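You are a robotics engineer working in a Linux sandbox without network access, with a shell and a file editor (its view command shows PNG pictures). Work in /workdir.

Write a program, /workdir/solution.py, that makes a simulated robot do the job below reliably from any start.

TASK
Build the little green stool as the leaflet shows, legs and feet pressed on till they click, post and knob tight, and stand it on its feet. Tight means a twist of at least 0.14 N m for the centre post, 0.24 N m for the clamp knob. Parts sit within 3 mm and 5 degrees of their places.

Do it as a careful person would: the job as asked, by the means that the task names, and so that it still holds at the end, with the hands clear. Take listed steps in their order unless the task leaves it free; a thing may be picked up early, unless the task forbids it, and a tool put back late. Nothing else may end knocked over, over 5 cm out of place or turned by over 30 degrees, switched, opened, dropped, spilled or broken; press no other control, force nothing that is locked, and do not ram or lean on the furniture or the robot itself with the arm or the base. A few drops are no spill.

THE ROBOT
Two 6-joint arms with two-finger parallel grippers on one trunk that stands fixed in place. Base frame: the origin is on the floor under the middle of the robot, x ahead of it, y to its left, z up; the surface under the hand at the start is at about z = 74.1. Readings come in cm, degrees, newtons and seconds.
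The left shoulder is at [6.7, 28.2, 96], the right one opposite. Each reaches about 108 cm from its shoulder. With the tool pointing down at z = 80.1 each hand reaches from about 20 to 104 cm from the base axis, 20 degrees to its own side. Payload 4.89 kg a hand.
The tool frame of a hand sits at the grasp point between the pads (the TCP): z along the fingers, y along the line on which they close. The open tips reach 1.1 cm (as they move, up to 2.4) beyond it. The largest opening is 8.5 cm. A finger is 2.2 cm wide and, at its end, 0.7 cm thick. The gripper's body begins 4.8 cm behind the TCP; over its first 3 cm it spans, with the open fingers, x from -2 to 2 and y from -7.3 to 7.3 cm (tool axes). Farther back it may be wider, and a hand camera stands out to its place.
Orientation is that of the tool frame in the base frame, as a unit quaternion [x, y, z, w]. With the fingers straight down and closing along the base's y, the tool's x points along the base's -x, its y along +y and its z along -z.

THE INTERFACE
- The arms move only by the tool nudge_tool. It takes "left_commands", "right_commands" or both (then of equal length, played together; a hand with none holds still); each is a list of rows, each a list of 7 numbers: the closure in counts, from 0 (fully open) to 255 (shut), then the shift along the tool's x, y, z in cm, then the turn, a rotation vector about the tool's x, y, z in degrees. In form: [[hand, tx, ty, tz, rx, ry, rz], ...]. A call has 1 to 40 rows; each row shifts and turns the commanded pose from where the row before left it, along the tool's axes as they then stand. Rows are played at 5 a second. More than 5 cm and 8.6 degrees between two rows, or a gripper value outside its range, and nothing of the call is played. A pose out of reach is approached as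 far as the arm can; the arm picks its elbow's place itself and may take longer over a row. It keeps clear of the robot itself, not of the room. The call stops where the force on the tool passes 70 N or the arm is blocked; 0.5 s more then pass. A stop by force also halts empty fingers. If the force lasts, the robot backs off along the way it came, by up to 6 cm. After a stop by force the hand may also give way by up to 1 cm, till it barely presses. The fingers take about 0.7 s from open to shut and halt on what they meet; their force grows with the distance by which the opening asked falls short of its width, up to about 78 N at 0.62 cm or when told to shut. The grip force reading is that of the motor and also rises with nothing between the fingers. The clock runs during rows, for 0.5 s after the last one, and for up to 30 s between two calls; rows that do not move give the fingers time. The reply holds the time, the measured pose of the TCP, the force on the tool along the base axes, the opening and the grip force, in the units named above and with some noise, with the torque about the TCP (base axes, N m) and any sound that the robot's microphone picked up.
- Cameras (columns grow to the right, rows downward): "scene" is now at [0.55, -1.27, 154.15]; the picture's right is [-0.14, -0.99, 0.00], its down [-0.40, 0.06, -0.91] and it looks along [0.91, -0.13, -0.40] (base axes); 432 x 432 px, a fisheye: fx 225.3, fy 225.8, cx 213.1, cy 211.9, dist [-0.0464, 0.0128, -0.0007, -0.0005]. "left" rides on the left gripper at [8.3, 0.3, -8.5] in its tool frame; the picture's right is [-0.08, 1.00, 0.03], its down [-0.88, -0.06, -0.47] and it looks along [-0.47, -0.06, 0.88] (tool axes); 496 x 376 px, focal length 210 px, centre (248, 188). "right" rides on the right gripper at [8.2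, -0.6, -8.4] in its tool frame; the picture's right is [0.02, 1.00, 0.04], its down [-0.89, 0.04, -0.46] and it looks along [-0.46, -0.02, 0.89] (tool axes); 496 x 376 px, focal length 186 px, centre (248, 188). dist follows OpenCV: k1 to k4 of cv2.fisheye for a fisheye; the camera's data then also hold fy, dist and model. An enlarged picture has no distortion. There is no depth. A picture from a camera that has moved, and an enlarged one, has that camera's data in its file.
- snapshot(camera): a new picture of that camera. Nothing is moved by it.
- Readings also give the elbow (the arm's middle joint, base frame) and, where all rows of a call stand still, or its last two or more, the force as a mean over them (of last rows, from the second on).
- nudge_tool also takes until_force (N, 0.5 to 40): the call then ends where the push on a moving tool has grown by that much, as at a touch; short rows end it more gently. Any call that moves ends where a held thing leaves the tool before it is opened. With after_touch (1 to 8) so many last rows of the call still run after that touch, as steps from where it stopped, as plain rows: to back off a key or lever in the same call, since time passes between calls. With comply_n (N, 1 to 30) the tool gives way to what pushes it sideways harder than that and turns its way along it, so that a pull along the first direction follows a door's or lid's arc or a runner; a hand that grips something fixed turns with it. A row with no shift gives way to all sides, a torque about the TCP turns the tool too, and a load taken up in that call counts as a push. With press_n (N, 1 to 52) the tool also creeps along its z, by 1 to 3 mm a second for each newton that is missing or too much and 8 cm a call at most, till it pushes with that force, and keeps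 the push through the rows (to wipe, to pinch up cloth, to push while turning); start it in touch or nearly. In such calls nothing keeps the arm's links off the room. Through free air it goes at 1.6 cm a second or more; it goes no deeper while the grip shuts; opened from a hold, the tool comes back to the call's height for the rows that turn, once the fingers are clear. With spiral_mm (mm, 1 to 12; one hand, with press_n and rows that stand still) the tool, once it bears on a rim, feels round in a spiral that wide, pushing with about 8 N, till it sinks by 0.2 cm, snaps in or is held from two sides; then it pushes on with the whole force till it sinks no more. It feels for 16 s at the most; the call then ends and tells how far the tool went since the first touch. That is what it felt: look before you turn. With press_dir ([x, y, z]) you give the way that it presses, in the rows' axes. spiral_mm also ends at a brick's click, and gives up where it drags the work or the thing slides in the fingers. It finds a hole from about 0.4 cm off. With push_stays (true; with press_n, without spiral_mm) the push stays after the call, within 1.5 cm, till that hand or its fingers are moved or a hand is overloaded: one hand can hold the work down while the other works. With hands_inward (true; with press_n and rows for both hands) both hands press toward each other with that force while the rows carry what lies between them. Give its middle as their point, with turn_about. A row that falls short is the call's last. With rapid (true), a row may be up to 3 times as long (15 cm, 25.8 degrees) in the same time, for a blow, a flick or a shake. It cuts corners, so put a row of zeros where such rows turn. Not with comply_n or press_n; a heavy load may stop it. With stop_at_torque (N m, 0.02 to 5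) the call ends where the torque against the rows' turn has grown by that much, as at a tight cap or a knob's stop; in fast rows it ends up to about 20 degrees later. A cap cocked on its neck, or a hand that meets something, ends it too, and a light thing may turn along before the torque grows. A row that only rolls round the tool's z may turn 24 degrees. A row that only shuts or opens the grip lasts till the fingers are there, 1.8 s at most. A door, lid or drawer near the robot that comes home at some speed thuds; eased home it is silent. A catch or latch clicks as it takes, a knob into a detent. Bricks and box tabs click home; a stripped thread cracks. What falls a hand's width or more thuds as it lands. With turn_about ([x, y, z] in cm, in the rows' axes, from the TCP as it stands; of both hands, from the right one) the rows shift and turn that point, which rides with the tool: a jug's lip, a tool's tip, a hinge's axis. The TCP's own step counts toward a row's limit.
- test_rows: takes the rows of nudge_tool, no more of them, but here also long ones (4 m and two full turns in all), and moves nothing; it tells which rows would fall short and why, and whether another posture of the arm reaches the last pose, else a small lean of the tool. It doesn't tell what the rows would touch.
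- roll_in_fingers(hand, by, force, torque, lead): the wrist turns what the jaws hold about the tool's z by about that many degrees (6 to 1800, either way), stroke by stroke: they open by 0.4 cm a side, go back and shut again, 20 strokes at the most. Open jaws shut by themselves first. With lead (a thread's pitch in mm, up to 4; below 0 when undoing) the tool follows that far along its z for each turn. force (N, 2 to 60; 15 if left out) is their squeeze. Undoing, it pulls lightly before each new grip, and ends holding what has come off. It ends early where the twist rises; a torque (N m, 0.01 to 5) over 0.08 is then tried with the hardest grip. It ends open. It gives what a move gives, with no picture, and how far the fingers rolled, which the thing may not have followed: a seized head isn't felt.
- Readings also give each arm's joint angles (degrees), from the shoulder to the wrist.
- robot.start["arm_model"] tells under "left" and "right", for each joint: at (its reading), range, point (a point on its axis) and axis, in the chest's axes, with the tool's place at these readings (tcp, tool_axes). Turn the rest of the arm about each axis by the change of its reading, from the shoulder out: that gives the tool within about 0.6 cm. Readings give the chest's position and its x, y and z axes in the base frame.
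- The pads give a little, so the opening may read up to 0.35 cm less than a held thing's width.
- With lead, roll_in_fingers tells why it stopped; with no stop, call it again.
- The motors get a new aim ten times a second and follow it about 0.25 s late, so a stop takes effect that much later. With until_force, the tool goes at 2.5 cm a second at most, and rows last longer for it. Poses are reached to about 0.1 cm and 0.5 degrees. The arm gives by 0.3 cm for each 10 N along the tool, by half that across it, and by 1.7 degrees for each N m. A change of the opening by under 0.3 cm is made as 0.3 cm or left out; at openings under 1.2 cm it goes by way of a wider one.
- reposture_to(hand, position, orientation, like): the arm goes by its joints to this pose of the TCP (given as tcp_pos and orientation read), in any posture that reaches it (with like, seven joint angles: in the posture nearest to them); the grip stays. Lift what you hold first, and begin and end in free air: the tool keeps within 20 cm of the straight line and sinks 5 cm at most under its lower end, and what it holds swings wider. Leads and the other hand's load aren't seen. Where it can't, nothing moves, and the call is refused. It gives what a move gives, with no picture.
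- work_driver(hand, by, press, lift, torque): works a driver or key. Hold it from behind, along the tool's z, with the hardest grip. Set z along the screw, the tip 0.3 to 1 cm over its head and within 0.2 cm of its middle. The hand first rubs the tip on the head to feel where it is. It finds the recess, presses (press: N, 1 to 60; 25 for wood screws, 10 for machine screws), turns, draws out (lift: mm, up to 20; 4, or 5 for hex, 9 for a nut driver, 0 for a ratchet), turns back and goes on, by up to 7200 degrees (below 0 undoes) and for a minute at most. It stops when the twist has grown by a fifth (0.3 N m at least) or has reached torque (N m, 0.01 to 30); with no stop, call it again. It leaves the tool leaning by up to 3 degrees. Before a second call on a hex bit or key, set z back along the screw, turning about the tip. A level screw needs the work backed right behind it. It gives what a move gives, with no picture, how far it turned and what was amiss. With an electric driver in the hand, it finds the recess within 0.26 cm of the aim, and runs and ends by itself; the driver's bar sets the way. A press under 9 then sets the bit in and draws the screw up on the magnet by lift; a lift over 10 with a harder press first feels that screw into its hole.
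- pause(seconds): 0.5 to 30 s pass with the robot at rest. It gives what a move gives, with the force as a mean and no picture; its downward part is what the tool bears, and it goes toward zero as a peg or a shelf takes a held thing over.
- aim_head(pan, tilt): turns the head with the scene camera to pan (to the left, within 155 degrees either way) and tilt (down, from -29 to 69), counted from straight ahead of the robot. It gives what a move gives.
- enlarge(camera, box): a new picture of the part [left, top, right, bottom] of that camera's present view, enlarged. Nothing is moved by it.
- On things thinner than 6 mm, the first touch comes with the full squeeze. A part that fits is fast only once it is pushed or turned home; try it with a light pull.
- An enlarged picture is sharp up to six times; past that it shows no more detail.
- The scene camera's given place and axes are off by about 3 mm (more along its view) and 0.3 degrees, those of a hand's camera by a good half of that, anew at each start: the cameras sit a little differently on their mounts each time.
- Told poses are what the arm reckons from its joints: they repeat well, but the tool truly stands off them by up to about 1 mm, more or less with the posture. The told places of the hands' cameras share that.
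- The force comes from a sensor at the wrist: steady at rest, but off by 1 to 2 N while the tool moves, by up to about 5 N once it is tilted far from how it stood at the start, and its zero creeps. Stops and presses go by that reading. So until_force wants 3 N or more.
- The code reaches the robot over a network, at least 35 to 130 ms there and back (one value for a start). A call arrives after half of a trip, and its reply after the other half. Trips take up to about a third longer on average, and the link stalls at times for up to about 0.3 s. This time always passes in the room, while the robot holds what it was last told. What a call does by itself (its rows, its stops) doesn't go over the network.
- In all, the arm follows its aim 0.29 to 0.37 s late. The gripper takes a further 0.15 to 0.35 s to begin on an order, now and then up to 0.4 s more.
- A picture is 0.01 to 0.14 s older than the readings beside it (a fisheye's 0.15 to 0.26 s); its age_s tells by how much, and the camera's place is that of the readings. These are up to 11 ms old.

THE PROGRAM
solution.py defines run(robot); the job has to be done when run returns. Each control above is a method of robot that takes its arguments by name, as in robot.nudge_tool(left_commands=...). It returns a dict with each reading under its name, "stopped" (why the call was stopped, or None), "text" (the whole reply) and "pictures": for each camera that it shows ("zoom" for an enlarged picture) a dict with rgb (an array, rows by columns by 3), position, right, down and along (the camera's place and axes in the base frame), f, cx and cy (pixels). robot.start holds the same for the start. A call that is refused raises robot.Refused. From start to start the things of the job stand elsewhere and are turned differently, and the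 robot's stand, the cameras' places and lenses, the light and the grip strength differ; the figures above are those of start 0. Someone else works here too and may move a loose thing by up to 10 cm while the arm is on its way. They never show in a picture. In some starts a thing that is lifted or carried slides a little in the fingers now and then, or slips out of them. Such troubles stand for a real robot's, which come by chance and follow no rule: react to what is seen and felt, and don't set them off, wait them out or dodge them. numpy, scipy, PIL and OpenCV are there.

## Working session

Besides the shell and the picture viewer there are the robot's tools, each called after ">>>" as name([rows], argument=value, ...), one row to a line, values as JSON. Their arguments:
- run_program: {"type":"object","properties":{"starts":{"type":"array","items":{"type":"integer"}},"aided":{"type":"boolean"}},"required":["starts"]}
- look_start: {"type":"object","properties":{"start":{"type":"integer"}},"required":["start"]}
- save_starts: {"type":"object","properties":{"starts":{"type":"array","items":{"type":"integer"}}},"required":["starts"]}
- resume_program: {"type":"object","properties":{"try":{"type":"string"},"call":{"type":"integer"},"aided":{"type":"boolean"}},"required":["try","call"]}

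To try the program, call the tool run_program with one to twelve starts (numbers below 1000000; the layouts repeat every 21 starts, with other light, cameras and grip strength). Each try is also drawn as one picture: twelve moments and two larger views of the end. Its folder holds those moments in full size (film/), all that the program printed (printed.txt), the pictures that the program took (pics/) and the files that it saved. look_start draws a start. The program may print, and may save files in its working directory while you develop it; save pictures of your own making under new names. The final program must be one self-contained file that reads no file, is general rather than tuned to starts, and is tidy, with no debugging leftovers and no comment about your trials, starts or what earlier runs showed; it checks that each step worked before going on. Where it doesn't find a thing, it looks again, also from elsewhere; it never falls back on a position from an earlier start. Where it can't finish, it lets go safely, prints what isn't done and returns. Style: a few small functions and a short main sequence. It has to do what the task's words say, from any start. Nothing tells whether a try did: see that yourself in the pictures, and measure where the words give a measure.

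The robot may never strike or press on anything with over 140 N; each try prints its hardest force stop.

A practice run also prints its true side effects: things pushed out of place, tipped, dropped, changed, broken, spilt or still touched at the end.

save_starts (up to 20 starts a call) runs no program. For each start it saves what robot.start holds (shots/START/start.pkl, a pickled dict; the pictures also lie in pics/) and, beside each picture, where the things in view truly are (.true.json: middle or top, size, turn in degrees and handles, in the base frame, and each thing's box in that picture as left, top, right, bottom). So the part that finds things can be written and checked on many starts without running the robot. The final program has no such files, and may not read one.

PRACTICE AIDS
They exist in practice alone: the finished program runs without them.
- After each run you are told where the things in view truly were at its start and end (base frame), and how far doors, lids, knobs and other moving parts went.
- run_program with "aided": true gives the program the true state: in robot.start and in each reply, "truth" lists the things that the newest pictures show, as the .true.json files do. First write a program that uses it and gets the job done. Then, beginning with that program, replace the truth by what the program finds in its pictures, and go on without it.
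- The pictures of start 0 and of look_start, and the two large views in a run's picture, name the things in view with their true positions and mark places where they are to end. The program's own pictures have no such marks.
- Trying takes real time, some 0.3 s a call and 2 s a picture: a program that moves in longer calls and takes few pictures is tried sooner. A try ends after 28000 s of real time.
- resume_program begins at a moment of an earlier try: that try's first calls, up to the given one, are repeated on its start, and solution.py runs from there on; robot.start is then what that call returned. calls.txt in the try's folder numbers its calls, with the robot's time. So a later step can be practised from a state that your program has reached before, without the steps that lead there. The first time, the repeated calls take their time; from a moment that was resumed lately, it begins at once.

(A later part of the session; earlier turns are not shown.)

>>> run_program(starts=[161,162,163,164,165,166,167,168,169,170,171,172])

```text
start 161: the program ran to its end; ended at 1070 s after 607 calls; force stops 0; side effects: none; picture: runs/073_start161/film.png
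truly, at the start (base frame, cm): stool seat middle [87.5, 9.3, 76.2], turned -126.0 degrees; cross brace middle [86.7, -23.4, 76.2], turned 94.0 degrees; centre post middle [64.2, 44.4, 76.4], turned 178.0 degrees; stool leg middle [75.0, 28.3, 76.2], turned -144.0 degrees; stool leg middle [83.0, 51.4, 82.1], turned -48.0 degrees; stool leg middle [99.4, 40.6, 75.9], turned -43.0 degrees; stool leg middle [91.7, 54.2, 75.9], turned 117.0 degrees; clamp knob middle [74.5, -8.7, 76.1], turned 56.0 degrees; rubber foot middle [74.3, -28.5, 76.3], turned 5.0 degrees; rubber foot middle [73.8, -20.7, 76.3], turned -113.0 degrees; rubber foot middle [72.9, -14.4, 76.3], turned -162.0 degrees; rubber foot middle [67.3, 30.3, 76.2], turned 93.0 degrees; stool leg insert middle [77.7, 40.5, 75.9], turned -81.0 degrees; stool brace insert middle [83.4, -19.1, 75.1], turned -94.0 degrees
truly, at the end (base frame, cm): stool seat middle [82.6, 11.0, 87.7], turned -150.0 degrees; cross brace middle [82.6, 11.0, 80.6], turned 30.0 degrees; stool leg middle [72.6, 11.9, 82.1], turned 133.0 degrees; stool leg middle [86.7, 20.1, 82.1], turned 64.0 degrees; stool leg middle [78.4, 1.9, 82.1], turned 120.0 degrees; rubber foot middle [72.6, 11.9, 75.5], turned -154.0 degrees; rubber foot middle [78.4, 1.9, 75.5], turned -118.0 degrees; rubber foot middle [86.7, 20.1, 75.5], turned -77.0 degrees; desk fan vanes middle [45.3, -75.3, 121.9], turned to 0.0 degrees (shut 0.0, open 180.0); desk fan speed dial middle [45.0, -72.5, 100.1], turned to 0.0 degrees (shut 0.0, open 120.0)
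truly, parts that move: desk fan vanes turns from 0 (shut) to 180 (open) degrees: 0 at the start, 0 to 0 on the way, 0 at the end; desk fan speed dial turns from 0 (shut) to 120 (open) degrees: 0 at the start, 0 to 0 on the way, 0 at the end
Mishap: the seat was moved before it was felt.
The stool is built and stands on its feet.

start 162: the simulator could not run this start; take another

start 163: the program ran to its end; ended at 1096 s after 627 calls; force stops 0; side effects: none; picture: runs/073_start163/film.png
truly, at the start (base frame, cm): stool seat middle [83.5, -4.9, 75.1], turned 86.0 degrees; cross brace middle [84.2, -43.9, 75.2], turned 172.0 degrees; centre post middle [77.6, 20.0, 75.3], turned 48.0 degrees; stool leg middle [74.4, 22.7, 75.6], turned 54.0 degrees; stool leg middle [76.3, 31.0, 75.6], turned 24.0 degrees; stool leg middle [100.4, 34.9, 74.8], turned -4.0 degrees; stool leg middle [101.3, 24.0, 74.8], turned -96.0 degrees; clamp knob middle [68.2, 23.8, 74.2], turned -22.0 degrees; rubber foot middle [67.3, -29.2, 75.2], turned 12.0 degrees; rubber foot middle [67.7, -47.1, 75.2], turned 93.0 degrees; rubber foot middle [69.4, -36.0, 75.2], turned 65.0 degrees; rubber foot middle [66.7, -39.7, 75.2], turned -133.0 degrees; stool brace insert middle [77.2, -38.8, 74.0], turned -96.0 degrees; stool leg insert middle [83.0, 22.5, 74.8], turned -95.0 degrees
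truly, at the end (base frame, cm): stool seat middle [80.9, -8.7, 86.8], turned 14.0 degrees; cross brace middle [80.9, -8.7, 79.5], turned -167.0 degrees; stool leg middle [71.5, -4.9, 81.0], turned 111.0 degrees; stool leg middle [74.2, -16.2, 81.0], turned 130.0 degrees; stool leg middle [87.5, -1.1, 81.0], turned -87.0 degrees; rubber foot middle [74.2, -16.2, 74.4], turned -97.0 degrees; rubber foot middle [71.5, -4.9, 74.4], turned 99.0 degrees; rubber foot middle [87.5, -1.1, 74.4], turned 31.0 degrees
The stool is built and stands on its feet.

start 164: the program ran to its end; ended at 996 s after 574 calls; force stops 0; side effects: none; picture: runs/073_start164/film.png
truly, at the start (base frame, cm): stool seat middle [81.4, -22.6, 76.6], turned 6.0 degrees; cross brace middle [88.7, -65.0, 76.7], turned -155.0 degrees; centre post middle [72.4, 18.6, 76.9], turned 103.0 degrees; stool leg middle [80.4, 13.5, 77.1], turned -9.0 degrees; stool leg middle [75.3, -4.2, 76.9], turned -57.0 degrees; stool leg middle [101.0, 15.6, 76.3], turned 56.0 degrees; stool leg middle [103.0, 5.1, 76.3], turned 21.0 degrees; clamp knob middle [76.1, 7.1, 76.5], turned -60.0 degrees; rubber foot middle [69.3, -42.6, 75.9], turned -106.0 degrees; rubber foot middle [67.8, -59.2, 76.7], turned -88.0 degrees; rubber foot middle [77.0, -49.0, 76.7], turned 171.0 degrees; rubber foot middle [74.0, -53.5, 76.7], turned 127.0 degrees; stool leg insert middle [83.5, 6.1, 76.3], turned -101.0 degrees
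truly, at the end (base frame, cm): stool seat middle [80.8, -25.3, 88.7], turned -1.0 degrees; cross brace middle [80.9, -25.3, 81.2], turned 179.0 degrees; stool leg middle [89.5, -19.4, 82.8], turned 25.0 degrees; stool leg middle [72.2, -31.2, 82.8], turned 42.0 degrees; stool leg middle [72.4, -19.2, 82.8], turned 109.0 degrees; rubber foot middle [89.5, -19.4, 75.9], turned 37.0 degrees; rubber foot middle [72.2, -31.2, 75.9], turned -7.0 degrees; rubber foot middle [72.4, -19.2, 75.9], turned 73.0 degrees
The stool is built and stands on its feet.

start 165: the program ran to its end; ended at 1187 s after 642 calls; force stops 0; side effects: none; picture: runs/073_start165/film.png
truly, at the start (base frame, cm): stool seat middle [88.4, -10.0, 76.6], turned -180.0 degrees; cross brace middle [88.2, -39.7, 76.3], turned -166.0 degrees; centre post middle [79.6, 33.6, 76.0], turned 156.0 degrees; stool leg middle [92.9, 32.9, 76.2], turned 86.0 degrees; stool leg middle [74.0, 23.9, 77.1], turned 146.0 degrees; stool leg middle [102.6, 30.9, 76.3], turned -100.0 degrees; stool leg middle [105.4, 16.7, 76.3], turned 55.0 degrees; clamp knob middle [73.0, 14.3, 76.4], turned -94.0 degrees; rubber foot middle [68.0, -26.8, 76.6], turned -160.0 degrees; rubber foot middle [66.7, -47.8, 76.6], turned 147.0 degrees; rubber foot middle [70.6, -33.9, 76.6], turned 94.0 degrees; rubber foot middle [65.5, -38.9, 76.6], turned 149.0 degrees; stool brace insert middle [77.7, -38.4, 75.4], turned -95.0 degrees; stool leg insert middle [85.9, 19.8, 76.3], turned -91.0 degrees
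truly, at the end (base frame, cm): stool seat middle [83.7, -8.0, 88.8], turned -2.0 degrees; cross brace middle [83.8, -8.0, 81.2], turned -2.0 degrees; stool leg middle [92.5, -2.2, 82.8], turned -125.0 degrees; stool leg middle [92.1, -14.4, 82.8], turned -65.0 degrees; stool leg middle [74.8, -13.8, 82.8], turned 101.0 degrees; stool leg middle [75.3, -1.6, 82.8], turned 53.0 degrees; clamp knob middle [83.7, -8.0, 79.7], turned 163.0 degrees; rubber foot middle [75.3, -1.6, 75.8], turned -24.0 degrees; rubber foot middle [92.5, -2.2, 75.8], turned 127.0 degrees; rubber foot middle [74.8, -13.8, 75.8], turned 69.0 degrees; rubber foot middle [92.1, -14.4, 75.8], turned 149.0 degrees
Mishap: the right hand missed the foot.
The stool is built and stands on its feet.

start 166: the program ran to its end; ended at 1158 s after 653 calls; force stops 0; side effects: none; picture: runs/073_start166/film.png
truly, at the start (base frame, cm): stool seat middle [87.8, -5.3, 75.9], turned -109.0 degrees; cross brace middle [87.0, -34.5, 75.8], turned -20.0 degrees; centre post middle [75.4, 22.9, 76.1], turned -52.0 degrees; stool leg middle [85.9, 30.2, 82.2], turned 153.0 degrees; stool leg middle [84.0, 35.8, 76.4], turned -177.0 degrees; stool leg middle [105.8, 25.2, 75.6], turned -106.0 degrees; stool leg middle [102.7, 32.6, 81.4], turned -146.0 degrees; clamp knob middle [89.1, 14.6, 75.7], turned 178.0 degrees; rubber foot middle [73.3, -24.9, 75.9], turned 84.0 degrees; rubber foot middle [67.1, -41.1, 75.9], turned 74.0 degrees; rubber foot middle [72.0, -30.1, 75.9], turned 117.0 degrees; rubber foot middle [70.2, -34.9, 75.9], turned 66.0 degrees; stool brace insert middle [80.5, -36.2, 74.7], turned -104.0 degrees
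truly, at the end (base frame, cm): stool seat middle [86.3, -4.2, 88.2], turned -30.0 degrees; cross brace middle [86.3, -4.2, 80.5], turned 150.0 degrees; stool leg middle [81.8, 5.4, 82.1], turned -17.0 degrees; stool leg middle [90.8, -13.8, 82.1], turned -169.0 degrees; stool leg middle [96.9, -3.2, 82.1], turned -117.0 degrees; stool leg middle [75.7, -5.2, 82.1], turned 10.0 degrees; rubber foot middle [75.7, -5.2, 75.1], turned 42.0 degrees; rubber foot middle [90.8, -13.8, 75.1], turned -124.0 degrees; rubber foot middle [81.8, 5.4, 75.1], turned -66.0 degrees; rubber foot middle [96.9, -3.2, 75.1], turned -160.0 degrees
The stool is built and stands on its feet.

start 167: the program ran to its end; ended at 1016 s after 602 calls; force stops 0; side effects: none; picture: runs/073_start167/film.png
truly, at the start (base frame, cm): stool seat middle [84.0, 0.8, 75.6], turned 13.0 degrees; cross brace middle [92.2, -37.6, 75.4], turned -98.0 degrees; centre post middle [65.1, 30.3, 75.9], turned 57.0 degrees; stool leg middle [66.4, 24.6, 81.7], turned -148.0 degrees; stool leg middle [63.5, 36.4, 75.3], turned -156.0 degrees; stool leg middle [92.6, 35.2, 75.3], turned -92.0 degrees; stool leg middle [92.2, 22.3, 75.3], turned -123.0 degrees; clamp knob middle [67.0, -26.4, 75.5], turned -11.0 degrees; rubber foot middle [62.1, 16.4, 75.6], turned -161.0 degrees; rubber foot middle [66.9, -42.1, 75.6], turned 173.0 degrees; rubber foot middle [73.5, -45.8, 75.6], turned -26.0 degrees; rubber foot middle [71.2, -37.7, 75.6], turned 102.0 degrees; stool leg insert middle [73.2, 25.7, 75.3], turned -74.0 degrees; stool brace insert middle [79.0, -36.0, 74.4], turned -79.0 degrees
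truly, at the end (base frame, cm): stool seat middle [78.8, -3.8, 87.6], turned -39.0 degrees; cross brace middle [78.8, -3.8, 80.1], turned 141.0 degrees; stool leg middle [68.4, -3.2, 81.7], turned -56.0 degrees; stool leg middle [81.7, -13.8, 81.7], turned -88.0 degrees; stool leg middle [89.2, -4.4, 81.7], turned -101.0 degrees; stool leg middle [75.9, 6.2, 81.7], turned -169.0 degrees; rubber foot middle [68.4, -3.2, 74.8], turned -43.0 degrees; rubber foot middle [81.7, -13.8, 74.8], turned 179.0 degrees; rubber foot middle [75.9, 6.2, 74.8], turned 82.0 degrees; rubber foot middle [89.2, -4.4, 74.8], turned 150.0 degrees
Mishap: the leg is no longer where it was seen.
The stool is built and stands on its feet.

start 168: the program ran to its end; ended at 1074 s after 655 calls; force stops 0; side effects: none; picture: runs/073_start168/film.png
truly, at the start (base frame, cm): stool seat middle [76.5, -11.6, 75.9], turned -103.0 degrees; cross brace middle [76.2, -54.3, 75.8], turned -158.0 degrees; centre post middle [67.9, 19.5, 76.1], turned 19.0 degrees; stool leg middle [74.9, 31.4, 75.9], turned -14.0 degrees; stool leg middle [75.8, 13.9, 82.1], turned -60.0 degrees; stool leg middle [87.5, 30.8, 75.6], turned 179.0 degrees; stool leg middle [93.7, 18.8, 75.6], turned 81.0 degrees; clamp knob middle [63.4, 10.4, 75.8], turned -104.0 degrees; rubber foot middle [66.3, -30.0, 76.0], turned -119.0 degrees; rubber foot middle [61.8, -45.1, 76.0], turned 179.0 degrees; rubber foot middle [69.6, -35.3, 76.0], turned -117.0 degrees; rubber foot middle [74.2, -36.0, 76.0], turned 69.0 degrees; stool leg insert middle [76.1, 18.7, 75.6], turned -99.0 degrees
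truly, at the end (base frame, cm): stool seat middle [78.4, -9.0, 87.9], turned -29.0 degrees; cross brace middle [78.5, -8.9, 80.5], turned -29.0 degrees; stool leg middle [83.0, -18.3, 82.0], turned -109.0 degrees; stool leg middle [68.1, -10.2, 82.0], turned -149.0 degrees; stool leg middle [88.8, -7.8, 82.0], turned -104.0 degrees; stool leg middle [73.9, 0.3, 82.0], turned 51.0 degrees; rubber foot middle [88.8, -7.8, 75.2], turned 106.0 degrees; rubber foot middle [83.0, -18.3, 75.2], turned 152.0 degrees; rubber foot middle [68.1, -10.2, 75.2], turned -92.0 degrees; rubber foot middle [73.9, 0.3, 75.2], turned 171.0 degrees
Mishap: the foot slipped out of the right hand.
The stool is built and stands on its feet.

start 169: the program ran to its end; ended at 1234 s after 722 calls; force stops 0; side effects: none; picture: runs/073_start169/film.png
truly, at the start (base frame, cm): stool seat middle [82.2, -6.9, 76.0], turned -79.0 degrees; cross brace middle [92.9, -42.0, 75.9], turned 1.0 degrees; centre post middle [81.4, 6.2, 75.5], turned 98.0 degrees; stool leg middle [71.1, 25.8, 76.5], turned -47.0 degrees; stool leg middle [71.1, 18.6, 76.5], turned -34.0 degrees; stool leg middle [92.5, 41.4, 75.7], turned -123.0 degrees; stool leg middle [99.0, 30.7, 75.7], turned -103.0 degrees; clamp knob middle [73.6, -46.5, 75.9], turned -45.0 degrees; rubber foot middle [75.5, 15.7, 76.1], turned 19.0 degrees; rubber foot middle [70.0, -35.3, 76.0], turned 121.0 degrees; rubber foot middle [95.7, -25.0, 75.3], turned -21.0 degrees; rubber foot middle [65.4, -46.3, 75.9], turned 44.0 degrees; stool leg insert middle [81.0, 21.1, 75.7], turned -77.0 degrees
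truly, at the end (base frame, cm): stool seat middle [82.1, -7.0, 87.9], turned -5.0 degrees; cross brace middle [82.0, -7.0, 80.5], turned 175.0 degrees; stool leg middle [90.9, -1.7, 82.1], turned -73.0 degrees; stool leg middle [90.0, -13.6, 82.1], turned -91.0 degrees; stool leg middle [74.1, -0.4, 82.1], turned -106.0 degrees; stool leg middle [73.2, -12.2, 82.1], turned 95.0 degrees; rubber foot middle [73.2, -12.2, 75.3], turned 157.0 degrees; rubber foot middle [90.9, -1.7, 75.3], turned -108.0 degrees; rubber foot middle [74.1, -0.4, 75.3], turned 40.0 degrees; rubber foot middle [90.0, -13.6, 75.3], turned -16.0 degrees
Mishap: the brace slipped out of the right hand.
Mishap: the foot slipped out of the right hand.
Mishap: the foot slipped out of the right hand.
The stool is built and stands on its feet.

start 170: the program ran to its end; ended at 1122 s after 618 calls; force stops 0; side effects: none; picture: runs/073_start170/film.png
truly, at the start (base frame, cm): stool seat middle [84.1, -4.3, 76.5], turned -1.0 degrees; cross brace middle [83.5, -41.7, 76.5], turned -100.0 degrees; centre post middle [65.2, 11.1, 76.0], turned 80.0 degrees; stool leg middle [77.7, 27.3, 77.0], turned -177.0 degrees; stool leg middle [68.1, 30.7, 76.8], turned 125.0 degrees; stool leg middle [95.0, 41.2, 76.2], turned 70.0 degrees; stool leg middle [99.5, 16.7, 76.2], turned 13.0 degrees; clamp knob middle [75.1, 22.2, 76.3], turned -128.0 degrees; rubber foot middle [64.9, -30.4, 76.5], turned -117.0 degrees; rubber foot middle [65.8, -50.8, 76.5], turned 146.0 degrees; rubber foot middle [65.8, -36.0, 76.5], turned -129.0 degrees; rubber foot middle [62.8, -45.9, 76.5], turned -4.0 degrees
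truly, at the end (base frame, cm): stool seat middle [78.9, -9.9, 88.4], turned 3.0 degrees; cross brace middle [78.9, -9.8, 81.0], turned -177.0 degrees; stool leg middle [70.2, -4.4, 82.5], turned 16.0 degrees; stool leg middle [70.8, -16.2, 82.5], turned -174.0 degrees; stool leg middle [87.0, -3.5, 82.5], turned -16.0 degrees; rubber foot middle [70.2, -4.4, 75.8], turned -56.0 degrees; rubber foot middle [87.7, -15.3, 75.8], turned 40.0 degrees; rubber foot middle [70.8, -16.2, 75.8], turned -58.0 degrees; rubber foot middle [87.0, -3.5, 75.8], turned 114.0 degrees
Mishap: the seat slipped out of the left hand.
The stool is built and stands on its feet.

start 171: the program ran to its end; ended at 1123 s after 647 calls; force stops 0; side effects: none; picture: runs/073_start171/film.png
truly, at the start (base frame, cm): stool seat middle [87.1, -12.3, 75.5], turned -43.0 degrees; cross brace middle [90.3, -47.7, 75.7], turned 38.0 degrees; centre post middle [78.3, -2.8, 75.0], turned -45.0 degrees; stool leg middle [84.3, 38.3, 75.2], turned 94.0 degrees; stool leg middle [77.5, 18.1, 76.0], turned -3.0 degrees; stool leg middle [106.2, 12.5, 75.2], turned -154.0 degrees; stool leg middle [91.8, 13.0, 81.6], turned 3.0 degrees; clamp knob middle [70.6, 21.6, 75.4], turned -114.0 degrees; rubber foot middle [75.0, -31.8, 75.6], turned 76.0 degrees; rubber foot middle [67.4, -46.1, 75.6], turned 119.0 degrees; rubber foot middle [75.8, -39.1, 75.6], turned -105.0 degrees; rubber foot middle [69.0, -35.4, 75.6], turned -78.0 degrees; stool leg insert middle [82.8, 17.1, 75.2], turned -85.0 degrees; stool brace insert middle [81.7, -39.8, 74.4], turned -107.0 degrees
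truly, at the end (base frame, cm): stool seat middle [82.9, -8.5, 87.4], turned -1.0 degrees; cross brace middle [83.0, -8.6, 80.0], turned 179.0 degrees; stool leg middle [91.2, -14.6, 81.6], turned -88.0 degrees; stool leg middle [91.5, -2.8, 81.6], turned -88.0 degrees; stool leg middle [74.7, -2.4, 81.6], turned 117.0 degrees; stool leg middle [74.4, -14.3, 81.6], turned 175.0 degrees; rubber foot middle [74.7, -2.4, 74.8], turned -177.0 degrees; rubber foot middle [91.2, -14.6, 74.8], turned -104.0 degrees; rubber foot middle [74.4, -14.3, 74.8], turned -97.0 degrees; rubber foot middle [91.5, -2.8, 74.8], turned -8.0 degrees
Mishap: the fingers met something beside the post.
Mishap: the right hand missed the foot.
The stool is built and stands on its feet.

start 172: the simulator could not run this start; take another
```

```bash
cd /workdir; ls runs/073_start170 runs/073_start170/film; cat st8.py | head -40; grep -n "roll_in_fingers\|stop_at_torque" runs/073_start170/calls.txt | cut -c1-260 | head -20
```

```text
runs/073_start170:
calls.txt
film
film.png
pics
printed.txt
solution.py

runs/073_start170/film:
00_0s.png
01_37s.png
02_86s.png
03_129s.png
04_190s.png
05_268s.png
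06_336s.png
07_479s.png
08_683s.png
09_855s.png
10_1005s.png
11_1122s.png
# twist sequences in tighten
import re,glob,sys
for f in sorted(glob.glob(sys.argv[1]+'/log.txt')):
    s=open(f).read()
    for kind in sys.argv[2].split(','):
        for m in re.finditer(r'== tighten %s(.*?)(?=== |\Z)'%kind,s,re.S):
            o=''
            for l in m.group(1).split('\n'):
                if 'stop_at_torque' in l:o+='S' + ('!' if 'stopped' in l else '')
                elif 'press_n' in l:o+=' %d'%round(100*float(re.search(r'Mz(\S+)',l).group(1)))
            print(f[14:17],kind,o)
```

View /workdir/runs/073_start170/film.png

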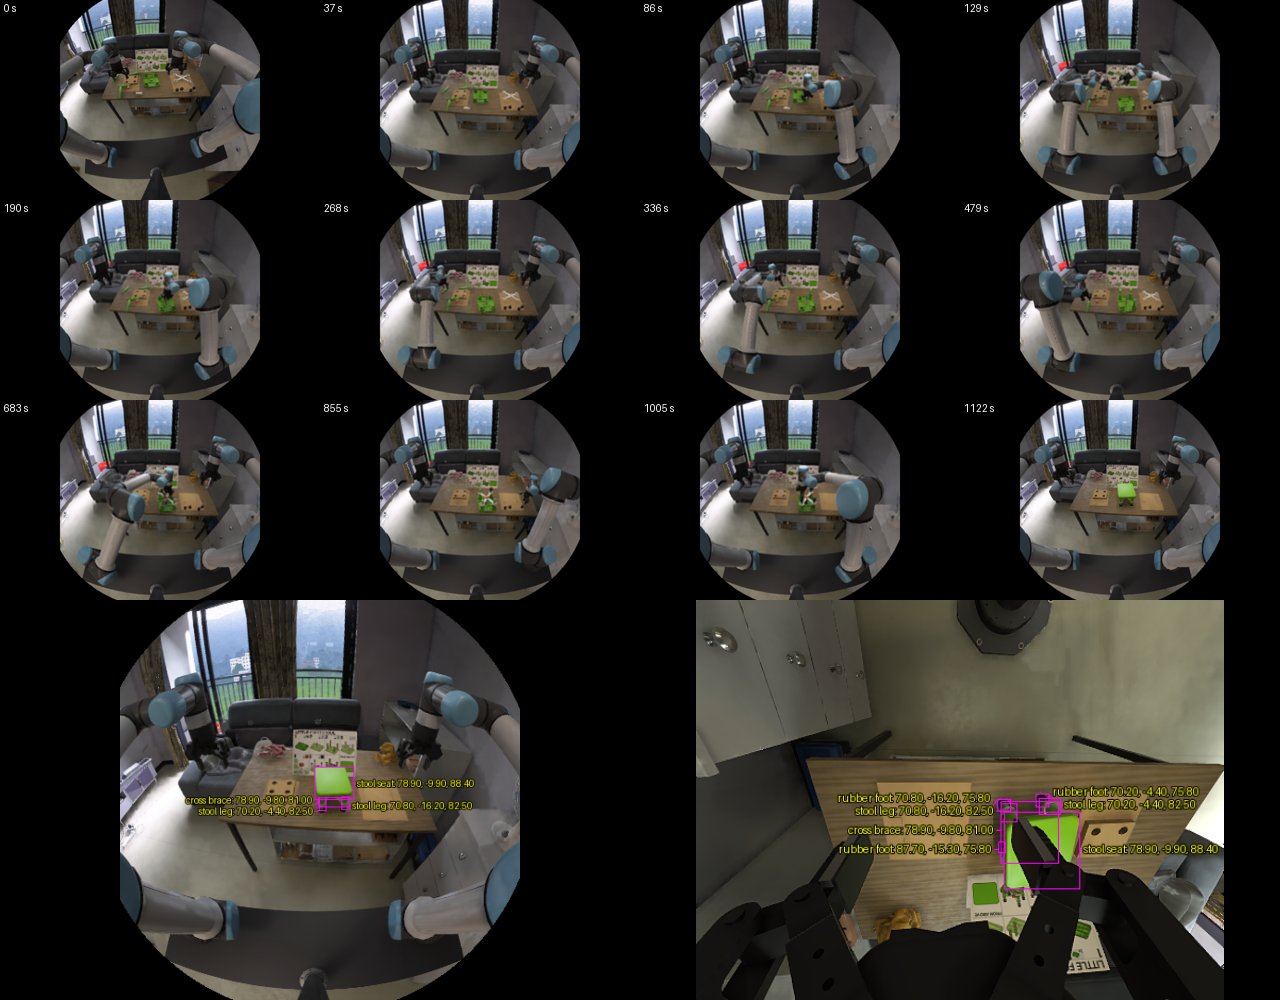

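```bash
cd /workdir && tail -60 runs/073_start170/calls.txt | cut -c1-200; cat src/80_steps.py
```

```text
559 1004.8 s nudge_tool
560 1007.2 s nudge_tool
561 1008.7 s nudge_tool
562 1009.9 s nudge_tool
563 1011.5 s nudge_tool
564 1013.0 s nudge_tool
565 1020.0 s nudge_tool
566 1020.1 s snapshot
567 1020.2 s enlarge
568 1023.3 s nudge_tool
569 1025.5 s nudge_tool
570 1031.7 s nudge_tool
571 1034.5 s nudge_tool
572 1035.8 s nudge_tool
573 1038.0 s nudge_tool
574 1042.6 s nudge_tool
575 1042.7 s enlarge
576 1042.8 s enlarge
577 1046.5 s nudge_tool
578 1046.6 s snapshot
579 1046.7 s snapshot
580 1050.7 s nudge_tool
581 1054.3 s nudge_tool
582 1054.4 s snapshot
583 1054.5 s enlarge
584 1057.4 s nudge_tool
585 1059.0 s nudge_tool
586 1060.7 s nudge_tool
587 1062.1 s nudge_tool
588 1063.7 s nudge_tool
589 1067.7 s nudge_tool
590 1067.8 s enlarge
591 1067.9 s enlarge
592 1070.9 s nudge_tool
593 1071.0 s snapshot
594 1071.1 s snapshot
595 1074.5 s nudge_tool
596 1078.3 s nudge_tool
597 1078.4 s snapshot
598 1078.5 s enlarge
599 1081.4 s nudge_tool
600 1083.6 s nudge_tool
601 1087.5 s nudge_tool
602 1091.1 s nudge_tool
603 1093.6 s nudge_tool
604 1096.0 s nudge_tool
605 1098.3 s nudge_tool
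606 1099.9 s nudge_tool
607 1102.2 s nudge_tool
608 1103.8 s nudge_tool
609 1106.2 s nudge_tool
610 1107.5 s nudge_tool
611 1109.9 s nudge_tool
612 1114.1 s nudge_tool
613 1114.2 s enlarge
614 1114.3 s enlarge
615 1117.9 s nudge_tool
616 1118.0 s snapshot
617 1118.2 s snapshot
618 1121.9 s nudge_tool


# ---------------------------------------------------------------- handling

def pinch(arm, width):
    """Closes lightly on something soft, by degrees, till the grip is steady."""
    forces = [0.0]
    for squeeze in (-0.2, 0.3, 0.3) + (0.62,) * 8:
        if min(forces[-2:]) < 7.5 or np.ptp(forces[-2:]) > 3:
            arm.grip(width - squeeze)
            forces.append(0.0 if arm.rig.state['stopped'] else arm.reading('gripper_force'))


def close_on(arm, part):
    """Shuts the fingers without a jolt, and checks that they have the part. Returns it as it is held.

    A rubber foot is only pinched. A post or leg that lay askew between the pads may stay so.
    """
    skew = abs(part.axis @ arm.pose[:3, 1])
    width = (LENGTH if part.kind in CAPS and skew > 0.8 else WIDTH)[part.kind] * part.scale
    if part.kind == 'foot':
        pinch(arm, width)
    else:
        for opening in (width + 0.3, width, 0):
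            arm.grip(opening)
        if arm.rig.state['stopped']:  # The fingers have rebounded.
            arm.grip()
    excess = arm.reading('opening') - width
    if arm.empty or not -0.45 * width < excess < 0.27 + 4 * skew * (part.kind in RODS):
        raise Failed(f'the {arm.name} hand missed the {part.kind}')
    return gripped(part, arm.pose, max(excess - 0.1, 0) / 2.8)


def reach_round(bench, arm, part, T):
    """Brings the open fingers down round a part, nudging it to their middle if they stop short.

    What still stops them is noted as a snag, and they go back the way they came.
    """
    arm.move(backed(T, 5.5 if part.upright and LENGTH[part.kind] > 5 else 3.7))
    if arm.feel(T, 5, 0.4) and 0.6 < apart(arm.pose, T) < 2.6:
        arm.rise(0.2)
        for width in (WIDTH[part.kind] + 0.3, arm.width):
            arm.grip(width)
        arm.feel(T, 9)
    if apart(arm.pose, T) > 0.8:
        tips = [(0, side * (arm.width / 2 + 0.35), tip_reach(arm.width)) for side in (-1, 1)]
        bench.snags += [Part('snag', pose(tip), 1.0) for tip in placed(arm.pose, tips)]
        arm.move(backed(T, 7.5), step=1.2)
        raise Failed(f'the fingers met something beside the {part.kind}')


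def pick(bench, parts, places=()):
    """Lifts one of these parts off the table, and returns the arm that holds it."""
    part, arm, T, width = choose_grasp(bench.arms, parts, bench.things + bench.snags, places)
    if part is not bench.stray:
        arm.width = max(width, 6.5)
        part = bench.inspect(arm, part, T)
        part, arm, T, width = choose_grasp(bench.arms, [part], bench.things + bench.snags, places)
    arm.width = width
    bench.go(arm, backed(T, 7.5))
    reach_round(bench, arm, part, T)
    arm.held = close_on(arm, part)
    bench.loose, bench.snags = [other for other in bench.loose if other is not part], []
    for at in bench.seat.vacant(part.kind) if places else ():
        if apart(part.pose, bench.seat.place(at)) < 1.5 and holds_fast(bench, arm):
            bench.seat.fitted += ((part.kind, at),)
            arm.release()
            raise Failed(f'the {part.kind} was taken for loose, but it is fast in its place')
    way_out = [moved(arm.pose, Z), backed(moved(arm.pose, Z), 9)] if part is bench.stray else [moved(arm.pose, 4 * Z)]
    arm.move(*map(arm.drawn_in, way_out), step=1.2)
    return arm


def set_down(bench, arm):
    """Lowers the load onto a free spot till the table bears it, lets go and draws back. Returns it as it lies."""
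    T = choose_spot(arm, arm.held, arm.pose, bench.things)
    bench.go(arm, moved(T, 2.5 * Z))
    arm.feel(moved(T, -0.8 * Z), 4 + 3 * (arm.held.kind == 'seat'), 0.2)
    part = arm.held.carried(arm.pose)
    if part.kind == 'seat':
        bench.seat = settled(part, bench.table)
    else:
        bench.loose.append(part)
    arm.release()
    arm.move(backed(arm.pose, 5))
    return part


def make_safe(bench):
    """Lays a leg on the table that would roll off the insert at the least jolt."""
    legs, bench.teetering = bench.teetering, []
    set_down(bench, pick(bench, legs))


def hemmed_in(part, seat):
    """Whether a part lies on the table so hard against the seat that no finger fits between them."""
    local = placed(inverse(seat.pose), np.vstack(part.bodies())) / seat.scale
    return -0.7 < (np.abs(local[:, :2]) - (11.5, 9)).max(1).min() < 1.2 and local[:, 2].min() < 1.2


def shift_seat(bench):
    """Moves the seat off an edge, away from a part that is due, or nearer if it can't be worked on from above."""
    def remoteness(seat):
        return max(np.hypot(*(seat.point(at) - bench.rig.right.base)[:2]) for at in seat.vacant('foot'))

    cramped = any(hemmed_in(part, bench.seat) for part in bench.find(bench.seat.due)) or angle(bench.seat.axis, Z) > 1
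    if cramped or (remoteness(bench.seat) > 86 and bench.stray not in bench.loose):
        try:
            seat, arm, T, _ = choose_grasp(bench.arms, [bench.seat], bench.things, ())
            goal = choose_spot(arm, gripped(seat, T), T, bench.others)
        except Failed:
            return
        if cramped or remoteness(seat) - remoteness(seat.carried(goal @ inverse(T))) > 2.5:
            set_down(bench, pick(bench, [bench.seat]))


def hand_over(bench, giver, places):
    """Passes the load to the other hand, which takes it from another side."""
    taker = giver.other

    def second_grasp():
        options = [(0.1 * rank + 3 * (not can_fit(taker, gripped(giver.held, T), places)), T)
                   for rank, T in enumerate(second_grasps(giver.held))]
        return cheapest(options, lambda T: 0, f'hand the {giver.held.kind} over')[0]

    T = choose_meeting(giver, second_grasp(), bench.seat, bench.others)
    bench.go(giver, moved(T, max(bench.lift(giver, T), bench.lift(taker, taker.unwound(T @ second_grasp()))) * Z))
    taker.width = WIDTH[giver.held.kind] + SLACK
    bench.travel({taker: backed(taker.unwound(giver.pose @ second_grasp()), 9)})
    bench.review_load(giver, [bench.eyes[taker]])
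    T = taker.unwound(giver.pose @ second_grasp())
    taker.move(backed(T, 5.5))
    if taker.feel(T, 8, 0.5):
        raise Failed('the hands did not meet as planned')
    taker.held = close_on(taker, giver.held.carried(giver.pose))
    giver.release()
    giver.move(backed(giver.pose, 6))
    return taker


def fetch(bench, kind):
    """Gets a part of this kind into a hand, held so that it can be fitted."""
    places = [bench.seat.place(at) for at in bench.seat.vacant(kind)]
    arm = next((arm for arm in bench.arms if arm.held), None) or pick(bench, bench.find(kind), places)
    for _ in range(6):
        bench.review_load(arm)
        if can_fit(arm, arm.held, places):
            return arm
        if second_grasps(arm.held):
            arm = hand_over(bench, arm, places)
        else:
            part = set_down(bench, arm)
            shift_seat(bench)
            arm = pick(bench, [part], places)
    raise Failed(f'no good hold on the {kind} was found')


# ---------------------------------------------------------------- fitting

# How far above its place a part first meets what it goes onto, and the twist that makes it tight (N m).
LEAD = dict(post=1.55, leg=3.2, brace=6.25, knob=1.0, foot=1.45)
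TIGHT = dict(post=0.14, knob=0.24)
STROKE = 320
TAPS = [radius * turn(Z, yaw) @ X for radius in (0.2, 0.4) for yaw in (0, 60, -60, 120, -120, 180)]


def line_up(bench, arm, at):
    """Holds the load just over its place, after a look at both. Returns the tool's pose with the load home."""
    kind, obstacles = arm.held.kind, Obstacles(bench.things)
    hover = (LEAD[kind] + 1.5) * Z

    def in_view(T):
        across = T[:2, 0]
        return abs(across @ unit(T[:2, 3])) + across @ (T[:3, 3] - bench.seat.middle)[:2] / 20

    def wound_up(T):
        return abs(arm.posture(T)[0][3] - arm.side * STROKE / 2) / 30

    def surcharge(T):
        return obstacles.arm_cost(arm, [moved(T, Z), moved(T, hover)], WIDTH[kind] + SLACK)

    def best(cost):
        options = [(cost(T), T) for T in fitting_poses(arm.held, bench.seat.place(at))]
        return cheapest(options, surcharge, f'fit the {kind}')[0]

    bench.go(arm, moved(best(in_view), hover))
    bench.review_load(arm)
    if kind in TIGHT:
        bench.go(arm, moved(best(wound_up), hover))
    bench.review_seat(arm)
    home = best(lambda T: angle(T[:3, 0], arm.pose[:3, 0]))
    arm.move(moved(home, (LEAD[kind] + 0.7) * Z))
    arm.tare()
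    return home


def enter(arm, home, taps=()):
    """Lowers the load, and tells whether it went in. On a rim it taps at these offsets, then feels round."""
    rim = home[2, 3] + LEAD[arm.held.kind] - min(1.2, 0.4 * LEAD[arm.held.kind])
    arm.feel(moved(home, -0.3 * Z), 5, 0.25)
    for aside in taps:
        if arm.pose[2, 3] > rim:
            arm.move(moved(arm.pose, 0.4 * Z), moved(home, aside + (arm.pose[2, 3] + 0.4 - home[2, 3]) * Z))
            arm.feel(moved(home, aside - 0.3 * Z), 5, 0.25)
    if arm.pose[2, 3] > rim:
        arm.press(12, spiral_mm=6)
    return arm.pose[2, 3] < rim


def holds_fast(bench, arm):
    """Lifts the load a little, and tells whether the seat comes along. If it slid in the fingers, it is tried anew."""
    arm.ease()
    low = arm.pose
    arm.move(moved(low, 1.2 * Z), step=0.5)
    seen = fit(bench.seat.carried(pose(0.5 * Z)), bench.seat_views(arm), (0.5, 0.5, 1, 2, 2, 5), 1.3)
    arm.feel(low, 9, 0.3)
    if seen.quality < 0.42:
        arm.release()
        raise Failed('the seat has shifted')
    lifted = (seen.pose @ inverse(bench.seat.pose) @ low - low)[2, 3] > 0.45
    return lifted or (apart(arm.pose, low) > 0.4 and holds_fast(bench, arm))


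def stroke(arm, held, force):
    """Turns a part clockwise as far as the wrist goes, and tells whether its twist stopped that."""
    count = int(np.clip((arm.side * arm.posture(arm.pose)[0][3] + STROKE / 2) / 8, 1, 40))
    return arm.press(force, [arm.row(spin=-8 * held.axis)] * count, turn_about=held.middle.tolist(),
                     stop_at_torque=0.8 * TIGHT[held.kind])


def screw_on(bench, arm, home):
    """Sets the load on its stud and turns it once round. Tells whether the thread has caught."""
    if arm.held.kind == 'knob':
        arm.feel(home, 4, 0.2)
    elif not enter(arm, home, TAPS):
        return False
    stroke(arm, arm.held, 10)
    return holds_fast(bench, arm)


def tightness(arm, kind):
    """Twists on by degrees, pushing ever harder, and returns the twist reached as a multiple of the one asked."""
    twist = 0.0
    for force in np.linspace(10, 24, 18):
        if twist < 1.8 * TIGHT[kind]:
            arm.press(force, [arm.row(), arm.row(spin=1.3 * Z)] + [arm.row()] * 3)
            twist = max(twist, arm.strain[1])
    return twist / TIGHT[kind]


def tighten(bench, kind):
    """Screws a part down, stroke by stroke, till it is tight. The push keeps the seat from turning along."""
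    part = Part(kind, bench.seat.place(STEPS[kind][0]), bench.seat.scale)
    T = pose(part.point(GRIP[kind][0] * Z) + (TIPS + 0.2) * Z, DOWN)
    arm = min(bench.arms, key=lambda arm: apart(arm.pose, T) + 100 * (not arm.reaches(T, 1)))
    arm.width = WIDTH[kind] + SLACK
    T = arm.rolls(T, arm.side * STROKE / 2)[-1]
    bench.go(arm, backed(T, 5))
    if arm.feel(T, 5, 0.5):
        raise Failed(f'the fingers did not get round the {kind}')
    if arm.grip() < 1.5:
        bench.seat.fitted = bench.seat.fitted[:-1]
        raise Failed(f'the {kind} is not in its place')
    level, needed = T[:3, 3], 1.6
    for _ in range(12):
        arm.tare()
        stalled = stroke(arm, close_on(arm, part), 16)
        tight = stalled and tightness(arm, kind) > needed
        arm.ease()
        arm.release()
        if tight:
            bench.tight.add(kind)
            return arm.move(backed(arm.pose, 5))
        if stalled:  # The fingertips may be rubbing on the brace.
            level, needed = T[:3, 3] + 0.35 * Z, 1.25
        arm.move(*arm.rolls(pose(level, frame(-Z, arm.pose[:3, 0])), arm.side * STROKE / 2))
    raise Failed(f'the {kind} does not come tight')


def push_top(arm, part):
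    """Pushes on a part's top with the shut fingertips, and a little harder if it does not click."""
    clicks = arm.rig.clicks
    edge = [-np.clip(8 * arm.pose[2, 0], -1, 1), 0, tip_reach(0)]
    top = moved(arm.pose, part.point(LENGTH[part.kind] * Z) - placed(arm.pose, edge))
    arm.move(moved(top, 1.5 * Z))
    arm.grip()
    if arm.feel(moved(top, -0.5 * Z)):
        arm.press(52)
        if arm.rig.clicks == clicks:
            arm.rise(-0.45)
        arm.ease()
    arm.move(moved(top, 1.5 * Z))


def press_on(bench, arm, home):
    """Presses the load on till it clicks: a leg in the fingers, a foot or a stubborn leg by its top."""
    clicks, part = arm.rig.clicks, arm.held.carried(home)
    if not enter(arm, home):
        return False
    for force in (30, 52):
        if part.kind == 'leg' and arm.rig.clicks == clicks:
            arm.press(force)
    if arm.rig.clicks == clicks:
        arm.ease()
        arm.release()
        push_top(arm, part)
    if arm.rig.clicks > clicks:
        return True
    arm.grip(WIDTH[part.kind] + SLACK)
    arm.feel(home)
    arm.held = close_on(arm, part)
    return holds_fast(bench, arm)


def lay_on(_, arm, home):
    """Lowers the brace over the legs, and tells whether it is down on the post."""
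    return enter(arm, home) and arm.pose[2, 3] < home[2, 3] + 0.7


FASTEN = dict(post=screw_on, leg=press_on, brace=lay_on, knob=screw_on, foot=press_on)


def mount(bench, kind):
    """Fetches one part and fits it, at the vacant place that the other arm would reach worst."""
    if not bench.loads:
        shift_seat(bench)
    arm = fetch(bench, kind)
    at = max((at for at in bench.seat.vacant(kind) if can_fit(arm, arm.held, [bench.seat.place(at)])),
             key=lambda at: np.linalg.norm(bench.seat.point(at) - arm.other.base))
    for _ in range(3):
        done = FASTEN[kind](bench, arm, line_up(bench, arm, at))
        bench.seat.fitted += ((kind, at),) * bool(done)
        arm.ease()
        if done and arm.held:
            arm.release()
        arm.move(moved(arm.pose, (4 if done else 1.5) * Z))
        if done:
            return
    if kind == 'foot':  # Its ends look much alike: one that won't go on may be upside down.
        arm.held = arm.held.reversed()
    elif kind == 'knob':
        set_down(bench, arm)
    raise Failed(f'the {kind} did not go on')


def quarter_turn(bench):
    """Lays the stool on its side, or rolls it from there onto its feet and lets it down on an open finger."""
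    arm, grip, carried, rolled = choose_quarter_turn(bench.arms, bench.seat, bench.others)
    arm.width, width, poses = 4.8, WIDTH['leg'] if bench.seat.upright else 2.4, guiding(rolled, grip)
    bench.go(arm, backed(bench.seat.pose @ grip, 5))
    bench.review_seat(arm)
    if arm.feel(bench.seat.pose @ grip, 6, 0.5) or abs(arm.grip() - width) > 0.5:
        raise Failed(f'the {arm.name} hand missed the stool')
    arm.held = bench.seat.at(inverse(grip))
    arm.move(*(stage.pose @ grip for stage in carried), step=1.0)
    arm.feel(moved(poses[0], -0.8 * Z), 7, 0.2)
    for start, goal in zip(poses, poses[1:4]):
        arm.press(6, arm.rows([goal], 0.7, start))
    arm.release()
    bench.seat = rolled[-1]
    for T, opening in zip(poses[4:], (6.6, OPEN)):  # The rim would jam between the fingers as it comes level.
        arm.move(T, step=0.8)
        arm.grip(opening)
    arm.move(backed(poses[-1], 5), step=0.8)
    bench.survey(VANTAGES[0])


# ---------------------------------------------------------------- the job

def free_hands(bench, keep_parts=False):
    """Opens the empty hands and draws them back, and sets down what the others hold."""
    for arm in bench.arms:
        if not arm.held and arm.pose[2, 3] < bench.table + 32:
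            arm.release()
            arm.play(arm.rows([arm.drawn_in(backed(arm.pose, 6))], 2.0))
    for arm in bench.arms:
        if arm.held and (arm.held.kind == 'seat' or not keep_parts):
            set_down(bench, arm)


def remaining(bench):
    """What is still to be done, in the leaflet's order: a name, a step and its arguments."""
    steps = [] if bench.calibrated else [('find the parts', Bench.calibrate)]
    steps += [('take a leg off the edge of the insert', make_safe)] if bench.teetering else []
    for kind in STEPS:
        steps += [(f'fit a {kind}', mount, kind)] * len(bench.seat.vacant(kind))
        if kind in TIGHT and kind not in bench.tight:
            steps.append((f'tighten the {kind}', tighten, kind))
    if bench.seat.axis[2] > -0.9:
        return steps + [('stand the stool on its feet', quarter_turn)]
    return steps + ([] if bench.seat.quality else [('see that the stool stands', Bench.survey)])


def wind_up(bench):
    """Lets go of everything, clears the hands away and tells how far the job got."""
    for _ in range(2):
        for step in (free_hands, Bench.park):
            with contextlib.suppress(Failed):
                step(bench)
    undone = ', '.join(name for name, *_ in remaining(bench))
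    print(f'Not done: {undone}.' if undone else 'The stool is built and stands on its feet.')


def run(robot):
    bench, mishaps = Bench(Rig(robot)), 0
    for _ in range(50):
        if not remaining(bench) or mishaps > 8:
            break
        try:
            if mishaps:
                free_hands(bench, keep_parts=mishaps != 4)
                if bench.calibrated:
                    bench.take_stock()
            for _, step, *arguments in remaining(bench)[:1]:
                step(bench, *arguments)
            mishaps = 0
        except (Failed, np.linalg.LinAlgError, cv2.error) as mishap:
            print(f'Mishap: {mishap}.')
            mishaps += 1
    wind_up(bench)
```

```bash
cd /workdir && ls -d runs/073*; ls -la runs/073_start162 runs/073_start172 2>&1 | head -30; df -h /workdir | tail -1; free -m; du -sh runs
```

```text
runs/073_start161
runs/073_start163
runs/073_start164
runs/073_start165
runs/073_start166
runs/073_start167
runs/073_start168
runs/073_start169
runs/073_start170
runs/073_start171
ls: cannot access 'runs/073_start162': No such file or directory
ls: cannot access 'runs/073_start172': No such file or directory
/dev/vda        252G   13G   69G  16% /
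               total        used        free      shared  buff/cache   available
Mem:            3983         393        3576          13         266        3590
Swap:              0           0           0
11G	runs
```

>>> look_start(start=162)

```text
start 162: the simulator could not run this start; take another
```

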